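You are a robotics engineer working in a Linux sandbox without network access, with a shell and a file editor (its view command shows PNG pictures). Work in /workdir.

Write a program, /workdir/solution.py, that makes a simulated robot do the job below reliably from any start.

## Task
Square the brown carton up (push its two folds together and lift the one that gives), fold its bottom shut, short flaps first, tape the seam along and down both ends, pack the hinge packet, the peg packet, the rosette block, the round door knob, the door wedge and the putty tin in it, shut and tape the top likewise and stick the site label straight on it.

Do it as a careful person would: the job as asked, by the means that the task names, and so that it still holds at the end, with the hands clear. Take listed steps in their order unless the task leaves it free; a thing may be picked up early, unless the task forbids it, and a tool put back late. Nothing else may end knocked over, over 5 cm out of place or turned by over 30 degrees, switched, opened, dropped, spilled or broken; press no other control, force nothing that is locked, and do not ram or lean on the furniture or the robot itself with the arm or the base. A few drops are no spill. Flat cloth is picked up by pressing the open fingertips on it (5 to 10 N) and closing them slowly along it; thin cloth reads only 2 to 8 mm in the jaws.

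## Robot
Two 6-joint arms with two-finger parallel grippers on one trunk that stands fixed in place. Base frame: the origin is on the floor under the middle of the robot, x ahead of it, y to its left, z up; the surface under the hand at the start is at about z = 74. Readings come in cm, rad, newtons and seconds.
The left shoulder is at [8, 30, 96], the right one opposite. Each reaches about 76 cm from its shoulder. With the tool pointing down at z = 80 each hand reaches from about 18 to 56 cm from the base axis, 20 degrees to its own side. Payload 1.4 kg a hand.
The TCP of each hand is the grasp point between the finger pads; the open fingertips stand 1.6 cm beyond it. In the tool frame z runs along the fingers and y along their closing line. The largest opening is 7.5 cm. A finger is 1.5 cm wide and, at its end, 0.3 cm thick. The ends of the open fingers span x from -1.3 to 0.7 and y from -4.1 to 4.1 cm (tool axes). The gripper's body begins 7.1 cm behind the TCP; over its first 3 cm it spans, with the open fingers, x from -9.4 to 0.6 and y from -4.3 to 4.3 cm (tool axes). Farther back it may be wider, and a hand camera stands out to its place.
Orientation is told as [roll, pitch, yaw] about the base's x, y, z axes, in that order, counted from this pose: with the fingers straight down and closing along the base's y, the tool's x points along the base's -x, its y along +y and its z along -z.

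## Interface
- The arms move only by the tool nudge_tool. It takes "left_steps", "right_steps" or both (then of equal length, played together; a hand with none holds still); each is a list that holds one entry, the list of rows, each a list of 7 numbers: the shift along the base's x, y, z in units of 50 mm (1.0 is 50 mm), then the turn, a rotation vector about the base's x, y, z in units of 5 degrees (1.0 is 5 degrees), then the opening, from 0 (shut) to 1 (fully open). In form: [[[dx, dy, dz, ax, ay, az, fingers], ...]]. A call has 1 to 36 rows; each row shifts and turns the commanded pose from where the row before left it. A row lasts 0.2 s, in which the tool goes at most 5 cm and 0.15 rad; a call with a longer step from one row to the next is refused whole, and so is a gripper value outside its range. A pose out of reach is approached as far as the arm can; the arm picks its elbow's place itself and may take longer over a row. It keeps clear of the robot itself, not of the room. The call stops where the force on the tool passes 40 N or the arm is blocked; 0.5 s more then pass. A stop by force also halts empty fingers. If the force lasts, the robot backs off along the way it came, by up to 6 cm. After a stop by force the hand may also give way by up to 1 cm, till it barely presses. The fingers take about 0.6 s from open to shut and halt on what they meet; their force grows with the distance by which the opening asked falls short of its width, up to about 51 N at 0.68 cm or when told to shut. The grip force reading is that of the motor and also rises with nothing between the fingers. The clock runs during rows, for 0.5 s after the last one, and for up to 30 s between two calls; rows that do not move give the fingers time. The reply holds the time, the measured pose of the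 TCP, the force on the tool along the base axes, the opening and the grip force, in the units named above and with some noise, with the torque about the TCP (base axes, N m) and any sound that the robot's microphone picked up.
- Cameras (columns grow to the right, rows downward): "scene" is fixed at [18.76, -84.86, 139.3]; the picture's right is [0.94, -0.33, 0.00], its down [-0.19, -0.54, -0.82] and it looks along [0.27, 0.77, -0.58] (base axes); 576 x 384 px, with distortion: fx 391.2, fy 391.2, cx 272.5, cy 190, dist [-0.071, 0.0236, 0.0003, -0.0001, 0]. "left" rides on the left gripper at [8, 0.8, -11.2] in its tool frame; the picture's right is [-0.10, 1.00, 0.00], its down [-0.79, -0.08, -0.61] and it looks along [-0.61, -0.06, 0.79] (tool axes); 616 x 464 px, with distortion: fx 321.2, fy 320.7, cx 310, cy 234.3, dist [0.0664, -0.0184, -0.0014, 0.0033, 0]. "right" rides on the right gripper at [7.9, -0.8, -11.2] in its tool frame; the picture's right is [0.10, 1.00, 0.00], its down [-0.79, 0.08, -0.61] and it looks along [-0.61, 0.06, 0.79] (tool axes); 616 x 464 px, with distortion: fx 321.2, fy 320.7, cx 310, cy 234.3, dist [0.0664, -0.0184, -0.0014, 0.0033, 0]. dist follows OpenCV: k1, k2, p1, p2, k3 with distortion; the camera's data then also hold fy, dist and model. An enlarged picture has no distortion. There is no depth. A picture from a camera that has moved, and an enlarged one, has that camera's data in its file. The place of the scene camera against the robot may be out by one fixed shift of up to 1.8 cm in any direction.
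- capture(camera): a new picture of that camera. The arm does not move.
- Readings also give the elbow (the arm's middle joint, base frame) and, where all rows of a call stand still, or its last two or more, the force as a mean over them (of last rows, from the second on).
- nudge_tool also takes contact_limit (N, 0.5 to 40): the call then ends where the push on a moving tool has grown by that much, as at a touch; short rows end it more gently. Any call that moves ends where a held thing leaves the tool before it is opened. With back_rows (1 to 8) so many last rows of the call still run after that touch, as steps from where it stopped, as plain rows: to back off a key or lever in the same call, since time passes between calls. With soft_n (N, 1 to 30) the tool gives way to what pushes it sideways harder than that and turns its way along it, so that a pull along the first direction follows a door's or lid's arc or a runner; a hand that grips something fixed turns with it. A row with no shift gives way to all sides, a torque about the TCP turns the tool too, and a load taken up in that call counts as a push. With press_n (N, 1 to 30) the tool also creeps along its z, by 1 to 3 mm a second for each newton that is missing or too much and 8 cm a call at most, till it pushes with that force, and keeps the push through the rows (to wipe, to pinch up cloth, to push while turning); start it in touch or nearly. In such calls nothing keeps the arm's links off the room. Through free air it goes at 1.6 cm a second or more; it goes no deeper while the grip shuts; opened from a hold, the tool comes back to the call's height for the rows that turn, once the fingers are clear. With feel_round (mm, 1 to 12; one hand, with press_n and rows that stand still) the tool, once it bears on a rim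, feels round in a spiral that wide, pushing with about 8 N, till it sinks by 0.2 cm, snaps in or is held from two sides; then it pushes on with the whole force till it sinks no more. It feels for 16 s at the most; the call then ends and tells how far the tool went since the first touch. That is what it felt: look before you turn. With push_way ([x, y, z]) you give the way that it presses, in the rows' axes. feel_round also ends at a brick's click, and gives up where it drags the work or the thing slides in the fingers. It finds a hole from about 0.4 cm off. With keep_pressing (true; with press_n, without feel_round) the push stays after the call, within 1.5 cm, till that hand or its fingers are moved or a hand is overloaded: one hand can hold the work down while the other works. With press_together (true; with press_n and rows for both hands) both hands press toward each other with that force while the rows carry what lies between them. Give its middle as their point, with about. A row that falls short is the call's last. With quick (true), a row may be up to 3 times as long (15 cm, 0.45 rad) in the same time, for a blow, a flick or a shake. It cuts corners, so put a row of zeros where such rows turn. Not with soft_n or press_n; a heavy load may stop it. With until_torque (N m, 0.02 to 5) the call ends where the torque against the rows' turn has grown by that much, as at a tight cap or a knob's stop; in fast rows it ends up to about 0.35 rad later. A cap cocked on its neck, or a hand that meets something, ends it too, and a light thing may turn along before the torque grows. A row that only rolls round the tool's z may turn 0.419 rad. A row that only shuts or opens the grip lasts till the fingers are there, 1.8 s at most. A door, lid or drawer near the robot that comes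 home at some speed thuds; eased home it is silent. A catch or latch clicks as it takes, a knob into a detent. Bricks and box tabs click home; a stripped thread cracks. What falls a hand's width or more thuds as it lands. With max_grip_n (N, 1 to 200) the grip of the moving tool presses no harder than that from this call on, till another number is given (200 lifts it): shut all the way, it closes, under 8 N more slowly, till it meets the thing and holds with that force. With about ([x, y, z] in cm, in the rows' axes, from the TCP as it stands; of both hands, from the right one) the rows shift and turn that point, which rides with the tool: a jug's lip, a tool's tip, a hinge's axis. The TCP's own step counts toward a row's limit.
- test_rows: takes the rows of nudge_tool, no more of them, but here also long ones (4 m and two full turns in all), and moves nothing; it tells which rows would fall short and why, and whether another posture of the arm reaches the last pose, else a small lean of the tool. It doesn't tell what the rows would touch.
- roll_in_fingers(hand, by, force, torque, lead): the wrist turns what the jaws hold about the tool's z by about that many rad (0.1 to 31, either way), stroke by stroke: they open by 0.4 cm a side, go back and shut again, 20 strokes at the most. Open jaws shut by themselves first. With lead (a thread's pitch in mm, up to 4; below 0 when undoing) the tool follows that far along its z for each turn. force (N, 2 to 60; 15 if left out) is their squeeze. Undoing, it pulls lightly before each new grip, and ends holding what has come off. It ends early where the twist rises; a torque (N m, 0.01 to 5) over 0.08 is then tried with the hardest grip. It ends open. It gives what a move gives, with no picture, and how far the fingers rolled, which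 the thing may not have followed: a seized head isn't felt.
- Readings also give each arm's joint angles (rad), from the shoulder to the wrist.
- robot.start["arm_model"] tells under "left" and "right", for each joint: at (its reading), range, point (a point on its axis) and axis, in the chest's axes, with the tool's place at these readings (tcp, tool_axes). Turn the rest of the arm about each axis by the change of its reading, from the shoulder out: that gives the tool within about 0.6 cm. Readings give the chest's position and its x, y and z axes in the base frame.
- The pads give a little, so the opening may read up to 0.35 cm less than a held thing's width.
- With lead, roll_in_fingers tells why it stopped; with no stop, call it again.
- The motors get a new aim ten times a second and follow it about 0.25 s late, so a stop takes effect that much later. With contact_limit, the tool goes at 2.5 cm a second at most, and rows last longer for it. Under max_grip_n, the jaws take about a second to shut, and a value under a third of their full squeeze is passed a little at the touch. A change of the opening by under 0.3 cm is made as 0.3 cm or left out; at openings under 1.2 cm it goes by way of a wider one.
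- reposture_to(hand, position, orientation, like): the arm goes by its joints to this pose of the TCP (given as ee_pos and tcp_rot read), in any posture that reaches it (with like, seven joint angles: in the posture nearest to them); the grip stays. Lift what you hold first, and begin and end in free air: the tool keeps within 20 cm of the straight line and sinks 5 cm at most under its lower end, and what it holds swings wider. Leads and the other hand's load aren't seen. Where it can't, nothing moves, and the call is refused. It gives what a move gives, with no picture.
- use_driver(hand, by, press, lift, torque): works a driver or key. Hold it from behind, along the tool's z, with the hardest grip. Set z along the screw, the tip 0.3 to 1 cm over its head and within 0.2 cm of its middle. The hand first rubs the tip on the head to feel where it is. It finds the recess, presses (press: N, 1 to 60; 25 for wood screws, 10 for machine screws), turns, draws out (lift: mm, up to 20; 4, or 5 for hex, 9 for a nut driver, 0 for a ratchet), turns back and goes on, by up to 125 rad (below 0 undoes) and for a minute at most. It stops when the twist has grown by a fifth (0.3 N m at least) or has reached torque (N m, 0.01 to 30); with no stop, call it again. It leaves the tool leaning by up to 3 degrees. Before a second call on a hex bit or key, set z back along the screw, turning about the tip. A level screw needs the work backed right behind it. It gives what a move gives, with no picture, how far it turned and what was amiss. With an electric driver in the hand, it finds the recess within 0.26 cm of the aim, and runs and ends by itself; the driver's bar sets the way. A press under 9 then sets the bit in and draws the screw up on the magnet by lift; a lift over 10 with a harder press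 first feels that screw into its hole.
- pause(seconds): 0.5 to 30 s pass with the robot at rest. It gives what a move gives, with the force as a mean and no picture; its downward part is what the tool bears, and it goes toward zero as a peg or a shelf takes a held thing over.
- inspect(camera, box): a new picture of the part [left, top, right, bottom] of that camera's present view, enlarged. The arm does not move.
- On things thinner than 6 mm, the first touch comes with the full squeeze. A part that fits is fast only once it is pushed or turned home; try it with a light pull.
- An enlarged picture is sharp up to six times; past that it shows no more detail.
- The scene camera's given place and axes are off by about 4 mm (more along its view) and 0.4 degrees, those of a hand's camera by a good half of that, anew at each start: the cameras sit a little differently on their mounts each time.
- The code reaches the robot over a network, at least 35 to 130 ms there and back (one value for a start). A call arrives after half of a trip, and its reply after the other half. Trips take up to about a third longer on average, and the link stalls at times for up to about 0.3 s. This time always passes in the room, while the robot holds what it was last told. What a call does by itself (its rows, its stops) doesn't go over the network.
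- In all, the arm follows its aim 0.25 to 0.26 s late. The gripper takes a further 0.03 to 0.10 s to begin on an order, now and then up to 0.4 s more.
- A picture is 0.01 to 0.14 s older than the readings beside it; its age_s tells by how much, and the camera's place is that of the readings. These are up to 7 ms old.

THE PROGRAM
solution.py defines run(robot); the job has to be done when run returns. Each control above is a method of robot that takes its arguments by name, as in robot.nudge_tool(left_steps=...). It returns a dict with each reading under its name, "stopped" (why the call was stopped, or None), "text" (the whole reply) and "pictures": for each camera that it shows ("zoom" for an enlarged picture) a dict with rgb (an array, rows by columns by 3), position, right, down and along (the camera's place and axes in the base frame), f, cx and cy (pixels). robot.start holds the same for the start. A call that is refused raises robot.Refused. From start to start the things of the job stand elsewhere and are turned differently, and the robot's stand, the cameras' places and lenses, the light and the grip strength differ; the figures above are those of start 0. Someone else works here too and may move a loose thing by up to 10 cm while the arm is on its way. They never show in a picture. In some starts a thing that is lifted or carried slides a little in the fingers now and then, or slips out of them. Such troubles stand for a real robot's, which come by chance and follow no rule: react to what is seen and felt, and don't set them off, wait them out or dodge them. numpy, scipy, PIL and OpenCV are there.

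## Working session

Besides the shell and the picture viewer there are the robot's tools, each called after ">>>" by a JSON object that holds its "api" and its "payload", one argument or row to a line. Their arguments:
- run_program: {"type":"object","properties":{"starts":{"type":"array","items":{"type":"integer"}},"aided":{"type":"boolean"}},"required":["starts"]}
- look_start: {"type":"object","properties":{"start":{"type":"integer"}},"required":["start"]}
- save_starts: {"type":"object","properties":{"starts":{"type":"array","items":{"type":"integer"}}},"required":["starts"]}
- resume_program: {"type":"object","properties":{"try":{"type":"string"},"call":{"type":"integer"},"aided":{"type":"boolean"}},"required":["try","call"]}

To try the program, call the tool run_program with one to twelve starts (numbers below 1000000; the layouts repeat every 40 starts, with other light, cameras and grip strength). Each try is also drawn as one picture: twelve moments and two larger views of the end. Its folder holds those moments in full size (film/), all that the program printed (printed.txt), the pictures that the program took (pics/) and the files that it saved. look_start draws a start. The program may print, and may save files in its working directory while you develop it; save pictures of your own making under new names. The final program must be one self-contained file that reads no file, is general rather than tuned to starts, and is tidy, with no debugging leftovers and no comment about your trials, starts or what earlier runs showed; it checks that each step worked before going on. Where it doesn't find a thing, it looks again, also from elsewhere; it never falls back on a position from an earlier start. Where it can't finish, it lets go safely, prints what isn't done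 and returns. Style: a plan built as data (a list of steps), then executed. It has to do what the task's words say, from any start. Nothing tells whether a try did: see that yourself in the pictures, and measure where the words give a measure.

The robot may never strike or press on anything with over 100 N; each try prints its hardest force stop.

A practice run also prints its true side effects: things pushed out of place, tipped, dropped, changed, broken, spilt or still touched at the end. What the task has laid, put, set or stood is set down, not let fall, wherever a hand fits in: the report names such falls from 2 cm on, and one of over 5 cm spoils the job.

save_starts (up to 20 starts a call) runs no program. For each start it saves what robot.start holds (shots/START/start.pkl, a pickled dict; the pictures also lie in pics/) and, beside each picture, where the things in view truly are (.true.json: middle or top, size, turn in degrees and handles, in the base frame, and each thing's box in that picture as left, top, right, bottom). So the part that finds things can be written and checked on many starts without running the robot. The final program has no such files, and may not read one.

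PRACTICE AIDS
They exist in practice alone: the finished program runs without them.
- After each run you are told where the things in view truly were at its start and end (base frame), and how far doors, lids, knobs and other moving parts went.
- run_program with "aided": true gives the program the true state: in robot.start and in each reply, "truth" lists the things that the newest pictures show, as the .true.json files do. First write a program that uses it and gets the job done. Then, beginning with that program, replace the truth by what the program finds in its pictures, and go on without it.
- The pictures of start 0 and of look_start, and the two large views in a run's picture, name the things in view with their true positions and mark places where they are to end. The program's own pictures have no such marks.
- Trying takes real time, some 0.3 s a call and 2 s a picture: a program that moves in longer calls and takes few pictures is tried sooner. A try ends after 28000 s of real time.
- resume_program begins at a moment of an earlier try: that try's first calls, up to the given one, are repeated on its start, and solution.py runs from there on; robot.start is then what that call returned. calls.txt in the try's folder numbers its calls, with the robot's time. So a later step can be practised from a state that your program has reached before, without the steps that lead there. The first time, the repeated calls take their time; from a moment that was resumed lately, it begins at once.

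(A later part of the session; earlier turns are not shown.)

View /workdir/tmp/m.png

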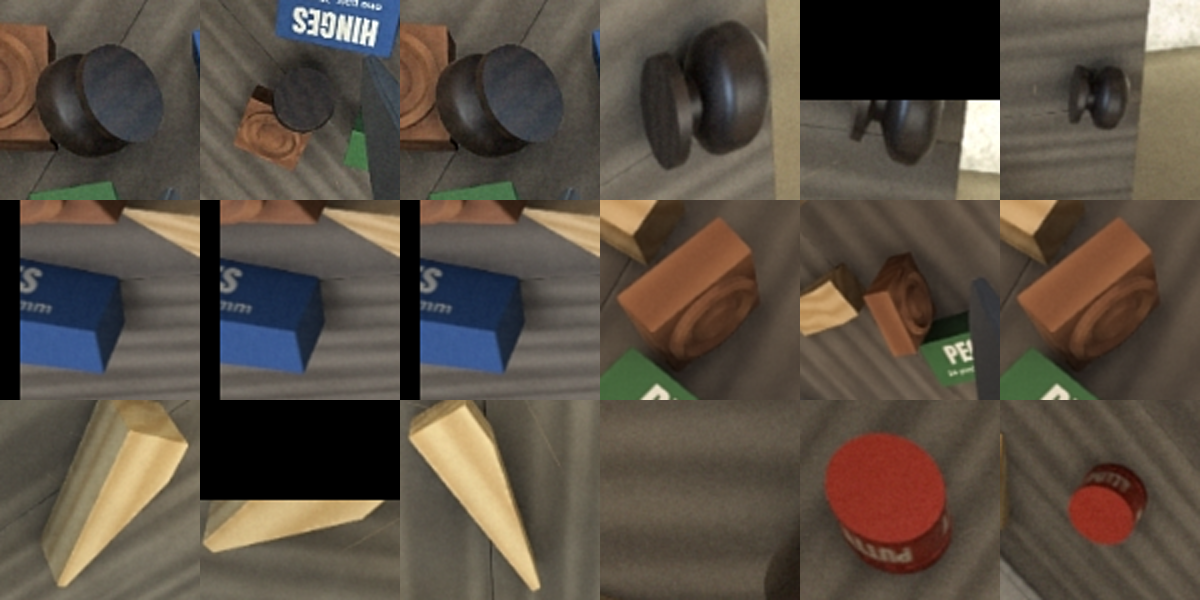

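```bash
cd /workdir; wc -l src/*.py; cat src/c_room.py
```

```text
   389 src/a_base.py
   208 src/b_calib.py
   276 src/c_room.py
   136 src/d_fit.py
   216 src/d_see.py
   321 src/e_carton.py
    72 src/f_turn.py
   275 src/g_tape.py
   246 src/h_pack.py
   144 src/i_label.py
    44 src/y_mend.py
    98 src/z_plan.py
  2425 total


# ---------------------------------------------------------------- the things and the room between them

LONG, SHORT, WALL, FLAP, CARD = 12.0, 8.5, 5.05, 8.4, 0.35
ITEMS = {'hinge packet': (8.0, 4.8, 2.8), 'peg packet': (7.5, 4.5, 3.4), 'rosette block': (5.6, 5.6, 2.4),
         'round door knob': (4.8, 4.8, 3.9), 'door wedge': (8.4, 3.6, 3.0), 'putty tin': (5.4, 5.4, 3.4)}
TURNS = {'hinge packet': 180, 'peg packet': 180, 'rosette block': 90, 'round door knob': 0, 'door wedge': 360, 'putty tin': 0}
SIZES = {**ITEMS, 'gun': (30.7, 12.5, 5.8), 'feeder': (15.2, 12.0, 7.5)}


def prism(corners, foot, top, paint):
    """The faces and edges of an upright prism; `top` may give each corner a height of its own."""
    low, high = (np.column_stack([corners, np.broadcast_to(z, len(corners))]) for z in (foot, top))
    n, after = len(corners), np.roll(np.arange(len(corners)), -1)
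    faces = [*np.stack([low, low[after], high[after], high], 1)] + [high[[i, i + 1, n - 2 - i, n - 1 - i]] for i in range(n // 2 - 1)]
    edges = [np.stack(ends, 1) for ends in [(low, low[after]), (high, high[after])] + [(low, high)] * (n == 4)]
    return np.array(faces), np.vstack(edges), [paint] * len(faces)


def slab(x0, x1, width, foot, top, paint, y=0.0):
    return prism([(x, y + s * width / 2) for x, s in ((x0, -1), (x0, 1), (x1, 1), (x1, -1))], foot, top, paint)


def drum(radius, foot, top, paint, x=0.0, y=0.0):
    return prism([(x + radius * cos(a), y + radius * sin(a)) for a in range(0, 360, 30)], foot, top, paint)


SHAPES = {
    'hinge packet': [slab(-4, 4, 4.8, 0, 2.8, 'blue')],
    'peg packet': [slab(-3.75, 3.75, 4.5, 0, 3.4, 'green')],
    'rosette block': [slab(-2.8, 2.8, 5.6, 0, 2.0, 'mahogany')],
    'round door knob': [drum(2.2, 0, 0.4, 'black'), drum(2.42, 2.4, 3.2, 'black')],
    'door wedge': [slab(-4.2, 4.2, 3.6, 0, [3.4, 3.4, 0.3, 0.3], 'pine')],
    'putty tin': [drum(2.74, 0, 3.4, 'red')],
    'gun': [slab(-15.35, -3, 3.0, 1.7, 4.1, 'blue', -1.7), drum(5.5, 0.5, 5.3, 'orange', 3.4, 0.8),
            drum(3.7, 5.3, 5.4, 'blue', 3.4, 0.8), drum(1.2, 0.4, 5.4, None, 14.15, -5.05)],
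    'feeder': [slab(-3.5, 7.35, 11.9, 0, 7.2, None), slab(-6.7, 4.7, 7.6, 7.5, 7.51, 'white')],
}


class Thing:
    """An upright block of the given size, by default standing on the table."""

    def __init__(self, size, place, yaw=0.0, foot=TABLE, name=None):
        self.size, self.yaw, self.name = np.array(size, float), yaw, name
        self.centre = level(place, foot + size[2] / 2)

    @property
    def axes(self):
        return turn(Z, self.yaw)

    @property
    def foot(self):
        return self.centre[2] - self.size[2] / 2

    def block(self):
        return self

    def distance(self, points):
        beyond = np.abs((points - self.centre) @ self.axes) - self.size / 2
        return norm(np.maximum(beyond, 0)) + np.minimum(beyond.max(-1), 0)

    def varied(self, change):
        """Shifted along x and y, turned and, with a fourth figure, raised by so many millimetres."""
        return Thing(self.size, self.centre + vec(*change[:2], 0), wrap(self.yaw + change[2]), self.foot + sum(change[3:4]) / 10, self.name)

    def shape(self):
        faces, edges, paints = (np.concatenate(part) for part in zip(*SHAPES[self.name]))
        origin = level(self.centre, self.foot)
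        return origin + faces @ self.axes.T, origin + edges @ self.axes.T, paints


class Carton:
    """The carton as twelve panels. Its own x runs along the short walls, y along the long ones, z to the upper end.

    A pitch of -90 lays that end toward the robot; a skew of -90 folds the walls flat.
    Flap angles (0 open, 90 shut) are those of the left, right, near and far flap.
    """

    def __init__(self, place, yaw, pitch=0.0, skew=0.0, upper=(0, 0, 0, 0), lower=(0, 0, 0, 0)):
        self.place, self.yaw, self.pitch, self.skew = level(place, TABLE), yaw, pitch, skew
        self.upper, self.lower = np.array(upper, float), np.array(lower, float)

    def but(self, **changes):
        return Carton(**{**vars(self), **changes})

    @property
    def axes(self):
        return turn(Z, self.yaw) @ turn(Y, self.pitch)

    @property
    def centre(self):
        return self.place + Z * (CARD / 2 - (self.own_panels() @ self.axes[2]).min())

    def own_panels(self):
        short = vec(cos(self.skew), sin(self.skew), 0)
        walls = [(s * LONG * Y, short, SHORT, s * np.cross(short, Z), WALL - 0.2) for s in (1, -1)]
        walls += [(s * SHORT * short, Y, LONG, -s * X, WALL + 0.15) for s in (-1, 1)]
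        walls = [(mid - inward * CARD / 2, along, half, inward, hinge) for mid, along, half, inward, hinge in walls]
        panels = [[mid + along * half * i + Z * hinge * j for i, j in ((-1, -1), (1, -1), (1, 1), (-1, 1))]
                  for mid, along, half, _, hinge in walls]
        for end, angles in ((Z, self.upper), (-Z, self.lower)):
            for (mid, along, half, inward, hinge), angle in zip(walls, angles):
                flap = FLAP * (end * cos(angle) + inward * sin(angle))
                panels.append([mid + end * hinge + along * (half - 0.3) * i + flap * j
                               for i, j in ((-1, 0), (1, 0), (1, 1), (-1, 1))])
        return np.array(panels)

    def panels(self):
        return self.centre + self.own_panels() @ self.axes.T

    def varied(self, change):
        return self.but(place=self.place + vec(*change[:2], 0), yaw=self.yaw + change[2],
                        skew=max(-88.0, self.skew + change[3]), upper=np.minimum(self.upper + change[4:8], [170, 170, 91, 91]))

    def shape(self):
        panels = self.panels()
        normals = np.cross(panels[:, 1] - panels[:, 0], panels[:, 3] - panels[:, 0])[:, None]
        faces = np.vstack([panels + side * normals / norm(normals)[..., None] for side in (CARD / 2, -CARD / 2)])
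        return faces, np.stack([faces, np.roll(faces, -1, 1)], 2).reshape(-1, 2, 3), np.array(['card'] * 24)

    def block(self):
        corners = (self.panels().reshape(-1, 3) - self.place) @ turn(Z, self.yaw)
        low, high = corners.min(0) - CARD / 2, corners.max(0) + CARD / 2
        return Thing(high - low, self.place + turn(Z, self.yaw) @ (low + high) / 2, self.yaw)


PLATFORM = Thing((29, 91, 10.2), (2.5, 0), foot=76)
FINGER = np.array([(0.4, -1.3), (-0.4, -1.3), (0.3, 0), (-1.5, 0), (0.1, 1.3), (-2.6, 1.3), (-0.2, 2.6), (-3.9, 2.6),
                   (-0.4, 4.2), (-3, 4.2), (-5.7, 4.2), (-8.3, 5.2)])
PALM = np.array([(x, y, -7, 1.8) for x in (-1, -4.4, -7.8) for y in (-2.7, 0, 2.7)]
                + [(-4.4, 0, z, 3.1) for z in (-10.5, -13.5, -16.6)]
                + [(8, 0, -11.2, 1.8), (5, 0, -11, 0.8), (2, 0, -11, 0.8)])


def line(a, b, count):
    return np.linspace(a, b, count)


def balls(points, radius):
    return np.column_stack([points, np.broadcast_to(radius, len(points))])


def moved(spheres, p, R):
    return balls(p + spheres[:, :3] @ R.T, spheres[:, 3])


def body(hand, q, opening):
    """Spheres (centre and radius) that fill an arm with its hand."""
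    p, R, points, axes = chain(hand, q)
    radius = 0.3 + 0.15 * (FINGER[:, 1] + 1.3)
    fingers = [np.column_stack([FINGER[:, 0], s * (opening / 2 + radius - 0.15), -FINGER[:, 1], radius]) for s in (1, -1)]
    motor = SIDE[hand] * axes[4] * 7.2
    return np.vstack([moved(np.vstack([*fingers, PALM]), p, R), balls(line(points[4], points[4] + motor, 3), 3.1),
                      balls(line(points[3], points[3] + motor, 2), 3.3), balls(line(points[3], points[2], 7), 4.3),
                      balls(line(points[2], points[1], 6), 5.0)])


def gap(a, b):
    return (cdist(a[:, :3], b[:, :3]) - a[:, 3:] - b[:, 3]).min()


def room(spheres, blocks):
    return min((block.distance(spheres[:, :3]) - spheres[:, 3]).min() for block in blocks)


class Limb:
    """The other arm, as something to keep clear of."""

    def __init__(self, arm):
        self.spheres = np.vstack([body(arm.hand, joints(arm.hand, *arm.aim)[0], 7.5 * arm.grip), moved(arm.held, *arm.aim)])

    def distance(self, points):
        return (cdist(points, self.spheres[:, :3]) - self.spheres[:, 3]).min(1)


def blocks_of(bot, *but):
    return [thing.block() for name, thing in bot.things.items() if name not in but]


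def clearance(bot, hand, pose, opening, blocks, least=0.0):
    """How far the arm and what it holds keep from the blocks, the table and the platform; below 0 out of reach."""
    q, margin = joints(hand, *pose)
    if margin < least:
        return 30 * margin - 5
    spheres = body(hand, q, opening)
    plain = room(spheres[:-3], [PLATFORM])
    spheres = np.vstack([spheres, moved(bot.arm[hand].held, *pose)])
    return min(plain, room(spheres, blocks or [PLATFORM]), (spheres[:, 2] - spheres[:, 3]).min() - TABLE + 1.5)


def ways_between(hand, start, end):
    """Ways from pose to pose: through the joints, then over rising heights, then by postures off to the side."""
    for height in (0, 86, 92, 98, 104, 110):
        rise, fall = ([(q, R) for q in line(p, level(p, max(p[2], height)), int(max(height - p[2], 0) / 3) + 1)]
                      for p, R in (start, end))
        rise, fall = ([part[0]] + [pose for pose in part[1:] if joints(hand, *pose)[1] > 0] for part in (rise, fall))
        yield rise[1:] + swing(hand, rise[-1], fall[-1]) + fall[-2::-1]
    chance, ends = np.random.default_rng(0), np.array([joints(hand, *pose)[0] for pose in (start, end)])
    for spread in line(0.15, 0.5, 120):
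        q = chance.dirichlet((1, 1)) @ ends + spread * chance.normal(size=6)
        by = chain(hand, np.clip(q, LIMITS[:, 0] + 0.1, LIMITS[:, 1] - 0.1))[:2]
        yield swing(hand, start, by) + swing(hand, by, end)


def route(bot, hand, end, opening, blocks):
    """The first way to a pose that keeps clear of all things; at its ends it may be as near as they are."""
    start = bot.arm[hand].aim
    width = 7.5 * max(opening, bot.arm[hand].grip)
    least = min(0.01, reach(hand, (start, end))) - 0.01
    ends = [(pose[0], clearance(bot, hand, pose, width, blocks, least)) for pose in (start, end)]
    best = (-np.inf, None)
    for way in ways_between(hand, start, end):
        spare = np.inf
        for pose in way:
            asked = min(2.5, *(free - 0.3 + 0.25 * norm(pose[0] - p) for p, free in ends))
            spare = min(spare, clearance(bot, hand, pose, width, blocks, least) - asked)
            if spare < best[0]:
                break
        if spare > best[0] + 0.2 or spare >= 0:
            best = spare, way
        if spare >= 0:
            break
    require(best[0] > -3, f'no free way for the {hand} hand')
    return [(*pose, opening) for pose in best[1]]


def travel(bot, **goals):
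    """Takes hands through free air to (position, axes, opening); one after the other where they would meet."""
    def least_gap(stages):
        at = {h: bot.arm[h].aim for h in HANDS}
        gaps = []
        for stage in stages:
            for k in range(max(map(len, stage.values()))):
                at.update({h: way[min(k, len(way) - 1)][:2] for h, way in stage.items()})
                gaps.append(gap(*(body(h, joints(h, *at[h])[0], 7.5) for h in HANDS)))
        return min(min(gaps), 3.0)

    for arm in [bot.arm[h] for h in HANDS if h not in goals and not norm(bot.arm[h].push) and not bot.arm[h].holds]:
        if any(room(body(h, joints(h, *goal[:2])[0], 7.5), [Limb(arm)]) < 2 for h, goal in goals.items()):
            goals[arm.hand] = *posture(arm.hand, ASIDE), 1
    blocks = blocks_of(bot) + [Limb(bot.arm[h]) for h in HANDS if h not in goals]
    ways = {h: route(bot, h, goal[:2], goal[2], blocks) for h, goal in goals.items()}
    singly = [{h: way} for h, way in ways.items()]
    stages = max(([ways], singly, singly[::-1]), key=least_gap)
    if len(goals) == 2 and least_gap(stages) < 1:
        for hand, other, goal in (('right', bot.left, (*posture('right', ASIDE), goals['right'][2])),
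                                  ('left', bot.right, goals['left']), ('right', bot.left, goals['right'])):
            bot.go(hand, *route(bot, hand, goal[:2], goal[2], blocks + [Limb(other)]), step=4.5, turn_step=0.14)
    else:
        for stage in stages:
            bot.move(**stage, step=4.5, turn_step=0.14)
    bot.regain()


def eyeing(target, bearing, slope, distance):
    """The tool pose whose camera sees a point beside the fingers, looking along a bearing and down a slope."""
    out = -turn(Z, bearing) @ X
    R = end_on(out, 90 - slope - 20)
    return target + distance * (out * cos(slope) + Z * sin(slope)) - R @ vec(8, 0, -11.2), R


def end_on(out, lean):
    """Tool axes for a hand that leans toward `out` and closes across it, with its camera on that side."""
    return frame(-Z * cos(lean) - out * sin(lean), np.cross(out, Z))


def against(edge, way, R, depth):
    """The TCP at which shut fingers, pushing along `way` with their tips `depth` below a level edge, touch it."""
    h = np.linspace(-1.6, 4.6, 63)
    back = np.interp(h, [-1.6, 0, 2.5, 3.8, 4.6], [-0.6, -2, -4.5, -6.5, -9.4])
    rims = np.vstack([np.column_stack([x, s * (0.79 + 0.305 * h), -h]) for x in (back, 0.59 - 0.07 * h) for s in (1, -1)])
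    rims = rims @ R.T
    height, along = rims[:, 2].min() + depth, np.cross(Z, way)
    return edge - Z * height - way * (rims[rims[:, 2] <= height] @ way).max() - along * (1.2 * R[:, 2] @ along)
```

```bash
cd /workdir; cat src/d_fit.py src/d_see.py
```

```text
# ---------------------------------------------------------------- fitting shapes to pictures

# Each paint: its tones less those of the table, then how much its brightness, strength and hue may differ.
PAINTS = {'table': (-0.1, 0.001, 0, 0.45, 0.06, 0.07), 'card': (0.0, 0.092, -0.168, 1.1, 0.135, 0.06),
          'blue': (-0.15, -0.35, 0.45, 1.0, 0.35, 0.2), 'green': (-0.3, -0.42, -0.23, 1.0, 0.3, 0.17),
          'mahogany': (-0.15, 0.28, -0.18, 0.9, 0.17, 0.075), 'orange': (-0.25, 0.29, -0.59, 1.0, 0.32, 0.125),
          'pine': (0.35, 0.09, -0.21, 0.75, 0.135, 0.06), 'red': (-0.2, 0.72, -0.1, 1.0, 0.52, 0.16),
          'black': (-0.85, 0.01, 0.02, 0.5, 0.12, 0.12), 'white': (0.75, -0.06, 0.05, 0.35, 0.18, 0.13)}


def tones(rgb):
    """Brightness, redness and blueness of each pixel, on a scale of logarithms."""
    r, g, b = np.moveaxis(np.log(np.asarray(rgb, np.float32) + 6), -1, 0)
    return np.stack([(r + g + b) / 3, r - g, b - g], -1)


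def edge_field(view):
    """Each edge of a picture as a thin line of vectors that tell its strength and twice its direction."""
    image = cv2.GaussianBlur(tones(view.rgb) * np.float32([1, 2, 2]), (0, 0), 1.2)
    dx, dy = (np.int16(cv2.Sobel(image, -1, *order) * 500) for order in ((1, 0), (0, 1)))
    gx, gy = dx.astype(np.float32), dy.astype(np.float32)
    field = np.stack([(gy * gy - gx * gx).sum(-1), (-2 * gx * gy).sum(-1)], -1)
    faint = max(130.0, 2.5 * np.sqrt(np.median(norm(field)[view.free > 0])))
    lines = (cv2.Canny(dx, dy, 0.4 * faint, 0.6 * faint, L2gradient=True) > 0) & (view.free > 0)
    return np.float32(field / (norm(field) + faint ** 2)[..., None] * lines[..., None])


def likeness(tone, paint):
    """From -1 to 1: how well tones, counted from those of the table, suit a paint."""
    middle, leeway = np.reshape(PAINTS[paint], (2, 3))
    off = (tone - np.float32(middle)) @ np.float32(turn(X, heading(middle[1:])) / leeway)
    return 2 / (1 + (off ** 2).sum(-1) ** 2) - 1


def first_hit(eye, points, faces):
    """How far toward each point the line of sight gets before it meets a face (1: at the point)."""
    rays, sides = points - eye, np.cross(faces - eye, np.roll(faces, -1, 1) - eye)
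    within = (rays @ sides.reshape(-1, 3).T).reshape(len(rays), -1, 4)
    normals = np.cross(faces[:, 2] - faces[:, 0], faces[:, 3] - faces[:, 1])
    share = ((faces[:, 0] - eye) * normals).sum(-1) / (rays @ normals.T + 1e-9)
    return np.where(((within >= 0).all(-1) | (within <= 0).all(-1)) & (share > 0), share, np.inf).min(-1)


class Probe:
    """Short strokes on the edges of a thing and spots on its faces, with which pictures are tested for it."""

    def __init__(self, thing):
        faces, edges, paints = thing.shape()
        self.step = np.clip(norm(edges[:, 1] - edges[:, 0]).sum() / 300, 0.8, 2.0)
        counts = np.ceil(norm(edges[:, 1] - edges[:, 0]) / self.step).astype(int)
        self.edge = np.repeat(np.arange(len(edges)), counts)
        self.share = np.concatenate([(np.arange(n) + 0.5) / n for n in counts])[:, None]
        shares = (0.12, 0.5, 0.88) if len(faces) < 25 else (0.25, 0.75)
        self.blend = np.array([((1 - u) * (1 - v), u * (1 - v), u * v, (1 - u) * v) for u in shares for v in shares])
        self.paints = np.repeat(paints, len(self.blend))
        self.length = (norm(edges[:, 1] - edges[:, 0]) / np.maximum(counts, 1))[self.edge]

    def points(self, thing):
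        """The middles of the strokes, a point a little along each, and the spots."""
        faces, edges, _ = thing.shape()
        a, b = edges[self.edge].transpose(1, 0, 2)
        middles = a + (b - a) * self.share
        return np.vstack([middles, middles + (b - a) * 0.02, (self.blend @ faces).reshape(-1, 3)])

    def weights(self, thing, view, others):
        """How much each stroke and spot counts in a picture, and which strokes lie on the thing's outline."""
        faces, n = thing.shape()[0], len(self.edge)
        points = self.points(thing)
        rays = points - view.eye
        shown = first_hit(view.eye, points, np.vstack([faces, *others])) > 1 - 0.1 / norm(rays)
        shown &= view.sample(view.free, points[None])[0] > 0
        across = np.cross(points[n:2 * n] - points[:n], rays[:n])
        seen = norm(across) / (norm(points[n:2 * n] - points[:n]) * norm(rays[:n]) + 1e-9)
        across *= 0.5 / (norm(across)[:, None] + 1e-9)
        outline = np.any([np.isinf(first_hit(view.eye, points[:n] + s * across, faces)) for s in (1, -1)], 0)
        normals = np.repeat(np.cross(faces[:, 2] - faces[:, 0], faces[:, 3] - faces[:, 1]), len(self.blend), 0)
        area = np.abs((normals * rays[2 * n:]).sum(-1)) / norm(rays[2 * n:])
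        return shown[:n] * seen * self.length * np.where(outline, 1, 0.6), shown[2 * n:] * area * self.paints.astype(bool), outline

    def test(self, view, points, blur, strokes, spots):
        """For many placings of the points: how well each chosen stroke meets an edge and each spot its paint."""
        n, width = len(self.edge), max(0.9, blur * view.lens[0, 0] / norm(points[0].mean(0) - view.eye))
        parts = np.array_split(points[:, np.r_[strokes, strokes + n, spots + 2 * n]], len(points) // 40)
        pixels = np.nan_to_num(np.vstack([np.float32(view.project(part)) for part in parts]), nan=-99)
        at, along, spot = np.split(pixels, [len(strokes), 2 * len(strokes)], 1)
        way = (along - at).view(np.complex64)[..., 0] ** 2
        field = view.blurred('edges', width, at) * 2.5 * width
        met = np.clip((field[..., 0] * way.real + field[..., 1] * way.imag) / (np.abs(way) + 1e-12), -0.3, 1)
        suited = np.zeros(spot.shape[:2])
        for paint in set(self.paints[spots]):
            suited[:, self.paints[spots] == paint] = view.blurred(paint, width, spot[:, self.paints[spots] == paint])
        return met, suited


def merit_of(edges, paint, length, dull):
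    """Above 0 where a long enough outline shows as edges and the faces show in their paint."""
    return min(edges - 0.22, (paint - dull) / 2, (length - 8) / 40, 0.06) + 0.1 * (edges + paint - 1)


def fit(thing, views, spread, others=(), paint=1.0):
    """Shifts, turns and bends a thing, by about the given spreads, till it best suits the pictures; returns it with its merit."""
    probe, chance, spread = Probe(thing), np.random.default_rng(1), np.r_[spread, np.zeros(8 - len(spread))]
    free, others = np.flatnonzero(spread), [other.shape()[0] for other in others]
    dull = 0.3 if isinstance(thing, Carton) and thing.skew > -80 else 0.45
    crowd = chance.normal(size=(2000, 8)) * spread * chance.choice([0.2, 0.5, 1], (2000, 1))
    best = crowd[0] = np.zeros(8)
    for blur in np.geomspace(np.clip(spread[0] / 3, 0.6, 1.6), 0.1, 13):
        now, change = thing.varied(best), crowd - best
        base = probe.points(now)
        terms, ways, unit_ = [np.ones(len(crowd))], [base], np.zeros(8)
        for k in free:
            if k < 2:
                terms, ways, unit_[k] = terms + [change[:, k]], ways + [0 * base + np.eye(3)[k]], 1
            else:
                half, whole = (probe.points(now.varied(np.eye(8)[k] * angle)) - base for angle in (20, 40))
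                sine, bow = np.tensordot(np.linalg.inv([[sin(a), 1 - cos(a)] for a in (20, 40)]), [half, whole], 1)
                terms, ways = terms + [sin(change[:, k]), 1 - cos(change[:, k])], ways + [sine, bow]
                unit_[k] = 90 / max(norm(sine).max(), 2.0)
        points = np.tensordot(np.float32(terms).T, np.float32(ways), 1)
        edges, faces, totals = np.zeros((len(crowd), 2)), np.zeros(len(crowd)), np.full(3, 1e-6)
        for view in views:
            on_edges, on_faces, outline = probe.weights(now, view, others)
            strokes, spots = np.flatnonzero(on_edges), np.flatnonzero(on_faces * paint)
            if len(strokes):
                met, suited = probe.test(view, points, blur, strokes, spots)
                weights = np.column_stack([on_edges, on_edges * outline])[strokes]
                edges, faces, totals = edges + met @ weights, faces + suited @ on_faces[spots], totals + [*weights.sum(0), on_faces.sum()]
        score = edges[:, 0] / totals[0] + paint * faces / totals[2] - 0.004 * ((crowd[:, free] / spread[free]) ** 2).sum(1)
        order = np.argsort(-score)
        best, merit = crowd[order[0]], merit_of(edges[order[0], 1] / totals[1], (1 + faces[order[0]] / totals[2]) / 2, totals[1], dull)
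        steps = chance.normal(size=(300, 8)) * (chance.random((300, 8)) < 0.55) * unit_ * blur * chance.choice([0.3, 0.8, 2], (300, 1))
        steps[:, 4:] += chance.normal(size=(300, 4)) * spread[4:] * (chance.random((300, 4)) < 0.08)
        crowd = np.vstack([crowd[order[:10]], crowd[order[np.int32(chance.exponential(40 * blur, 300)) % 300]] + steps])
    return thing.varied(best), merit


# ---------------------------------------------------------------- finding the things

CELL, FAINT = 0.4, -0.07
AHEAD, ACROSS = np.arange(12, 80, CELL), np.arange(-76, 76, CELL)
BENDS = {'skew': vec(15, 0, 0, 0, 0), 'short flaps': vec(0, 20, 20, 0, 0), 'long flaps': vec(0, 0, 0, 15, 15)}


def table_tones(views):
    """The tones of the table in one camera's pictures: of all that lies on it, it is the plainest."""
    grid = sheet(line(40, 66, 27), line(-45, 60, 100), TABLE)
    seen = np.vstack([tones(view.sample(view.rgb, grid))[view.sample(view.free, grid) > 250] for view in views])
    middle = np.median(seen[seen[:, 1] - seen[:, 2] < np.median(seen[:, 1] - seen[:, 2])], 0)
    for _ in range(3):
        middle = np.median(seen[norm(seen[:, 1:] - middle[1:]) < 0.07], 0)
    return middle


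def best_fit(guesses, views, spread, others):
    """The best fit from several first guesses, each in the pictures that show it best; none may lie in another thing."""
    faces, best = [other.shape()[0] for other in others], (guesses[0], -1.0)
    for guess in guesses:
        probe = Probe(guess)
        ranked = sorted(views, key=lambda view: -probe.weights(guess, view, faces)[0].sum() / norm(guess.centre - view.eye))
        thing, merit = fit(guess, ranked[:5], spread, others)
        if merit > best[1] and all(other.block().distance(level(thing.centre, TABLE + 0.3)) > 0 for other in others):
            best = thing, merit
    return best


class Survey:
    """Pictures of the whole table, merged into views from above."""

    def __init__(self, views):
        self.views, self.tops = views, {}

    def from_above(self, height):
        """The tones that most pictures agree on at a height, on a level grid; not a number where none shows it."""
        if height not in self.tops:
            grid, layers = sheet(AHEAD, ACROSS, TABLE + height), []
            for view in self.views:
                shown = (norm(grid - view.eye) < 3 * (view.eye[2] - TABLE - height)) & (view.sample(view.free, grid) > 250)
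                layers.append(np.where(shown[..., None], tones(view.sample(view.rgb, grid)) - view.table, np.nan))
            self.tops[height] = np.ma.median(np.ma.masked_invalid(layers), 0).filled(np.nan)
        return self.tops[height]

    def edges(self):
        """How near the table comes to the robot, and how far it goes to the right and to the left."""
        def onset(strip, count):
            return np.argmax(np.convolve(strip, [1] * 8 + [-1] * 8, 'same')[:count])

        bare = np.nan_to_num(likeness(self.from_above(0), 'table'), nan=-1) > 0
        front = np.mean([AHEAD[onset(bare[:, np.abs(ACROSS - y) < 10].mean(1), 75)] for y in (-35, 35)])
        strip = bare[(AHEAD > front + 2) & (AHEAD < 70)].mean(0)
        return front, ACROSS[onset(strip, 85)], ACROSS[-1 - onset(strip[::-1], 70)]

    def patches(self, height, paint, size, allowed):
        """The middles of the patches that suit a paint better than their surroundings do, the best one first."""
        like = np.nan_to_num(likeness(self.from_above(height), paint), nan=-1).astype(np.float32)
        inner, outer = (cv2.GaussianBlur(like, (0, 0), width / CELL) for width in (size / 3, size))
        like, grid = inner - 0.8 * outer - 3 * ~allowed, sheet(AHEAD, ACROSS, TABLE)
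        for _ in range(4):
            middle = grid[np.unravel_index(like.argmax(), like.shape)]
            like[norm(grid - middle) < size + 2] = -9
            yield middle

    def guesses(self, name, allowed):
        """For each likely place of a thing, the ways in which it may lie there."""
        if name == 'carton':
            return ([Carton(p, 8, -90, -88)] for p in self.patches(0, 'card', 22, allowed))
        if name == 'gun':
            return ([Thing(SIZES[name], p - turn(Z, yaw) @ ROLL, yaw, name=name) for yaw in range(0, 360, 90)]
                    for p in self.patches(4, 'orange', 9, allowed))
        if name == 'feeder':
            return ([Thing(SIZES[name], p, yaw, name=name) for yaw in (-20, 15)]
                    for p in self.patches(7.5, 'white', 8, allowed & (ACROSS < -15) & (AHEAD < 70)[:, None]))
        return ([Thing(SIZES[name], p, yaw, name=name) for yaw in range(0, TURNS[name], 90) or [0]]
                for p in self.patches(2.3, SHAPES[name][0][2][0], 4, allowed))

    def seek(self, name, others, edges, near=NONE, within=np.inf):
        """Finds a thing on the table by its paint; returns it with the merit of its fit."""
        grid, (front, right, left) = sheet(AHEAD, ACROSS, TABLE), edges
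        x, y = grid[..., 0], grid[..., 1]
        allowed = np.all([x > front, x < 77, y > right, y < left, norm(grid - level(near, TABLE)) < within]
                         + [other.block().distance(grid) > 0.5 for other in others], 0)
        fits = []
        for guesses in self.guesses(name, allowed):
            fits.append(best_fit(guesses, self.views, [2, 2, 25 * bool(TURNS.get(name, 1))], others))
            if fits[-1][1] > 0.1:
                break
        return max(fits, key=lambda found: found[1])


def others_than(bot, name):
    return [thing for other, thing in bot.things.items() if other != name]


def look_round(bot, hands, shift):
    """New pictures of the whole table, from those postures of the survey, shifted a little, that are free."""
    views = []
    for degrees in SURVEY:
        poses = {h: posture(h, np.add(degrees, [shift, 0, -abs(shift), 0, 0, 0])) for h in hands}
        poses = {h: (*pose, bot.arm[h].idle()) for h, pose in poses.items() if clearance(bot, h, pose, 7.5, blocks_of(bot)) > 3}
        if poses:
            travel(bot, **poses)
            views += [bot.look(h) for h in poses]
    travel(bot, **{h: (*posture(h, REST), bot.arm[h].idle()) for h in hands})
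    return views


def take_stock(bot):
    """Finds the edges of the table and all things of the job."""
    survey = Survey(bot.known['survey'])
    edges = bot.known['edges'] = survey.edges()
    bot.known['work place'] = vec(np.clip(edges[0] + 11, 39, 45), 0, TABLE)
    for name in ('carton', 'gun', 'feeder', *ITEMS):
        bot.things.pop(name, None)
        thing, merit = None, -1.0
        for shift in (0, -10, -22):
            survey = Survey(survey.views + look_round(bot, HANDS, shift)) if shift else survey
            thing, merit = max((thing, merit), survey.seek(name, others_than(bot, name), edges), key=lambda found: found[1])
            seen(bot, name, thing, merit)
            if merit > 0:
                break
        require(merit > FAINT, f'the {name} is not found')
        bot.things[name] = thing
    bot.known['squaring place'] = squaring_place(bot)
    del bot.known['survey']


def play_of(box, bends):
    """By how much the skew and the upper flaps of the carton may differ from what is expected. Tape keeps it from skewing."""
    play = sum((BENDS[bend] for bend in bends), np.r_[0, 4 * (box.upper < 80)] * (box.skew > -80))
    return play * np.r_[box.lower[0] < 45, np.ones(4)]


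def refit(bot, name, views, bends=(), guess=None, least=0.0):
    """Looks for a thing where it is expected and, since it may have been moved, round about. True if it is there."""
    guess, others, turns = guess or bot.things[name], others_than(bot, name), bool(TURNS.get(name, 1))
    give = play_of(guess, bends) if name == 'carton' else [6 * (name in ITEMS)]
    spreads = ((1.5, 6), (5, 16)) if least >= 0 else ((1.5, 6),)
    thing, merit = max((best_fit([guess], views, np.r_[shift, shift, angle * turns, give], others) for shift, angle in spreads),
                       key=lambda found: found[1])
    seen(bot, name, thing, merit, views)
    if merit > least:
        bot.things[name] = thing if name == 'carton' else Thing(thing.size, thing.centre, thing.yaw, name=name)
        bot.known['last views'] = views
    return merit > least


def watch(bot, name, hands, aside):
    """Takes the hands to where their cameras see a thing well, and takes a picture with each."""
    thing, blocks, goals = bot.things[name], blocks_of(bot), {}
    target = level(thing.centre, min(thing.centre[2], 85))
    for h in hands:
        if name == 'carton':
            bearing, slope, distance = -55 * SIDE[h], 38, 47
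        else:
            bearing, slope, distance = heading(target - vec(6, 30 * SIDE[h], 0)), 60, 36
        options = [(eyeing(target, bearing + aside + 15 * i, slope + 10 * j, distance + 6 * k), i * i + j * j + k * k)
                   for i in range(-2, 3) for j in range(-2, 3) for k in (-1, 0, 1, 2)]
        options.sort(key=lambda option: option[1] + 200 * max(0, 0.1 - joints(h, *option[0])[1]))
        goals[h] = (*max(options[:30], key=lambda option: min(3, clearance(bot, h, option[0], 7.5, blocks)))[0], bot.arm[h].idle())
    travel(bot, **goals)
    return [bot.look(h) for h in hands]


def find(bot, name, *bends, hands=HANDS):
    """Finds a thing anew: from where it is best seen, then from other sides, then by a search."""
    views = []
    for aside in (0, 25, -25):
        views += watch(bot, name, hands, aside)
        if refit(bot, name, views, bends):
            return bot.things[name]
    if name == 'carton':
        box, before = bot.things[name], bot.known['carton before']
        mishaps = [before, box.but(pitch=-90 - box.pitch), *(box.but(yaw=box.yaw + angle) for angle in (45, 90, -45))]
        found = any(refit(bot, name, views, bends, guess, 0.03) for guess in mishaps)
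    else:
        found = search(bot, name, hands, 17)
    require(found or refit(bot, name, views[:len(hands)], bends, least=FAINT), f'the {name} is not found')
    return bot.things[name]


def search(bot, name, hands, within):
    """Looks for a thing round about where it last was. True if it is found."""
    views = []
    for shift in (0, -12):
        views += look_round(bot, hands, shift)
        thing, merit = Survey(views).seek(name, others_than(bot, name), bot.known['edges'], bot.things[name].centre, within)
        seen(bot, name, thing, merit, views)
        if merit > 0:
            bot.things[name] = thing
            break
    return merit > 0


def alike(before, after, period):
    return norm(after.centre - before.centre) < 1.5 and abs(wrap(after.yaw - before.yaw, period or 1)) < 12


def approach(bot, name, plan, refine=True):
    """Takes the hands to where the plan has them hover, and looks once more; follows a thing that has been moved."""
    period = TURNS.get(name, 360)
    for _ in range(4):
        before, hover = bot.things[name], plan()[0]
        travel(bot, **hover)
        if not refit(bot, name, [bot.look(h) for h in hover]) or not alike(before, bot.things[name], period):
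            find(bot, name, hands=list(hover))
            travel(bot, **plan()[0])
        elif not refine:
            bot.things[name] = before
        if alike(before, bot.things[name], period):
            return plan()
    raise Trouble(f'the {name} does not stay in one place')
```

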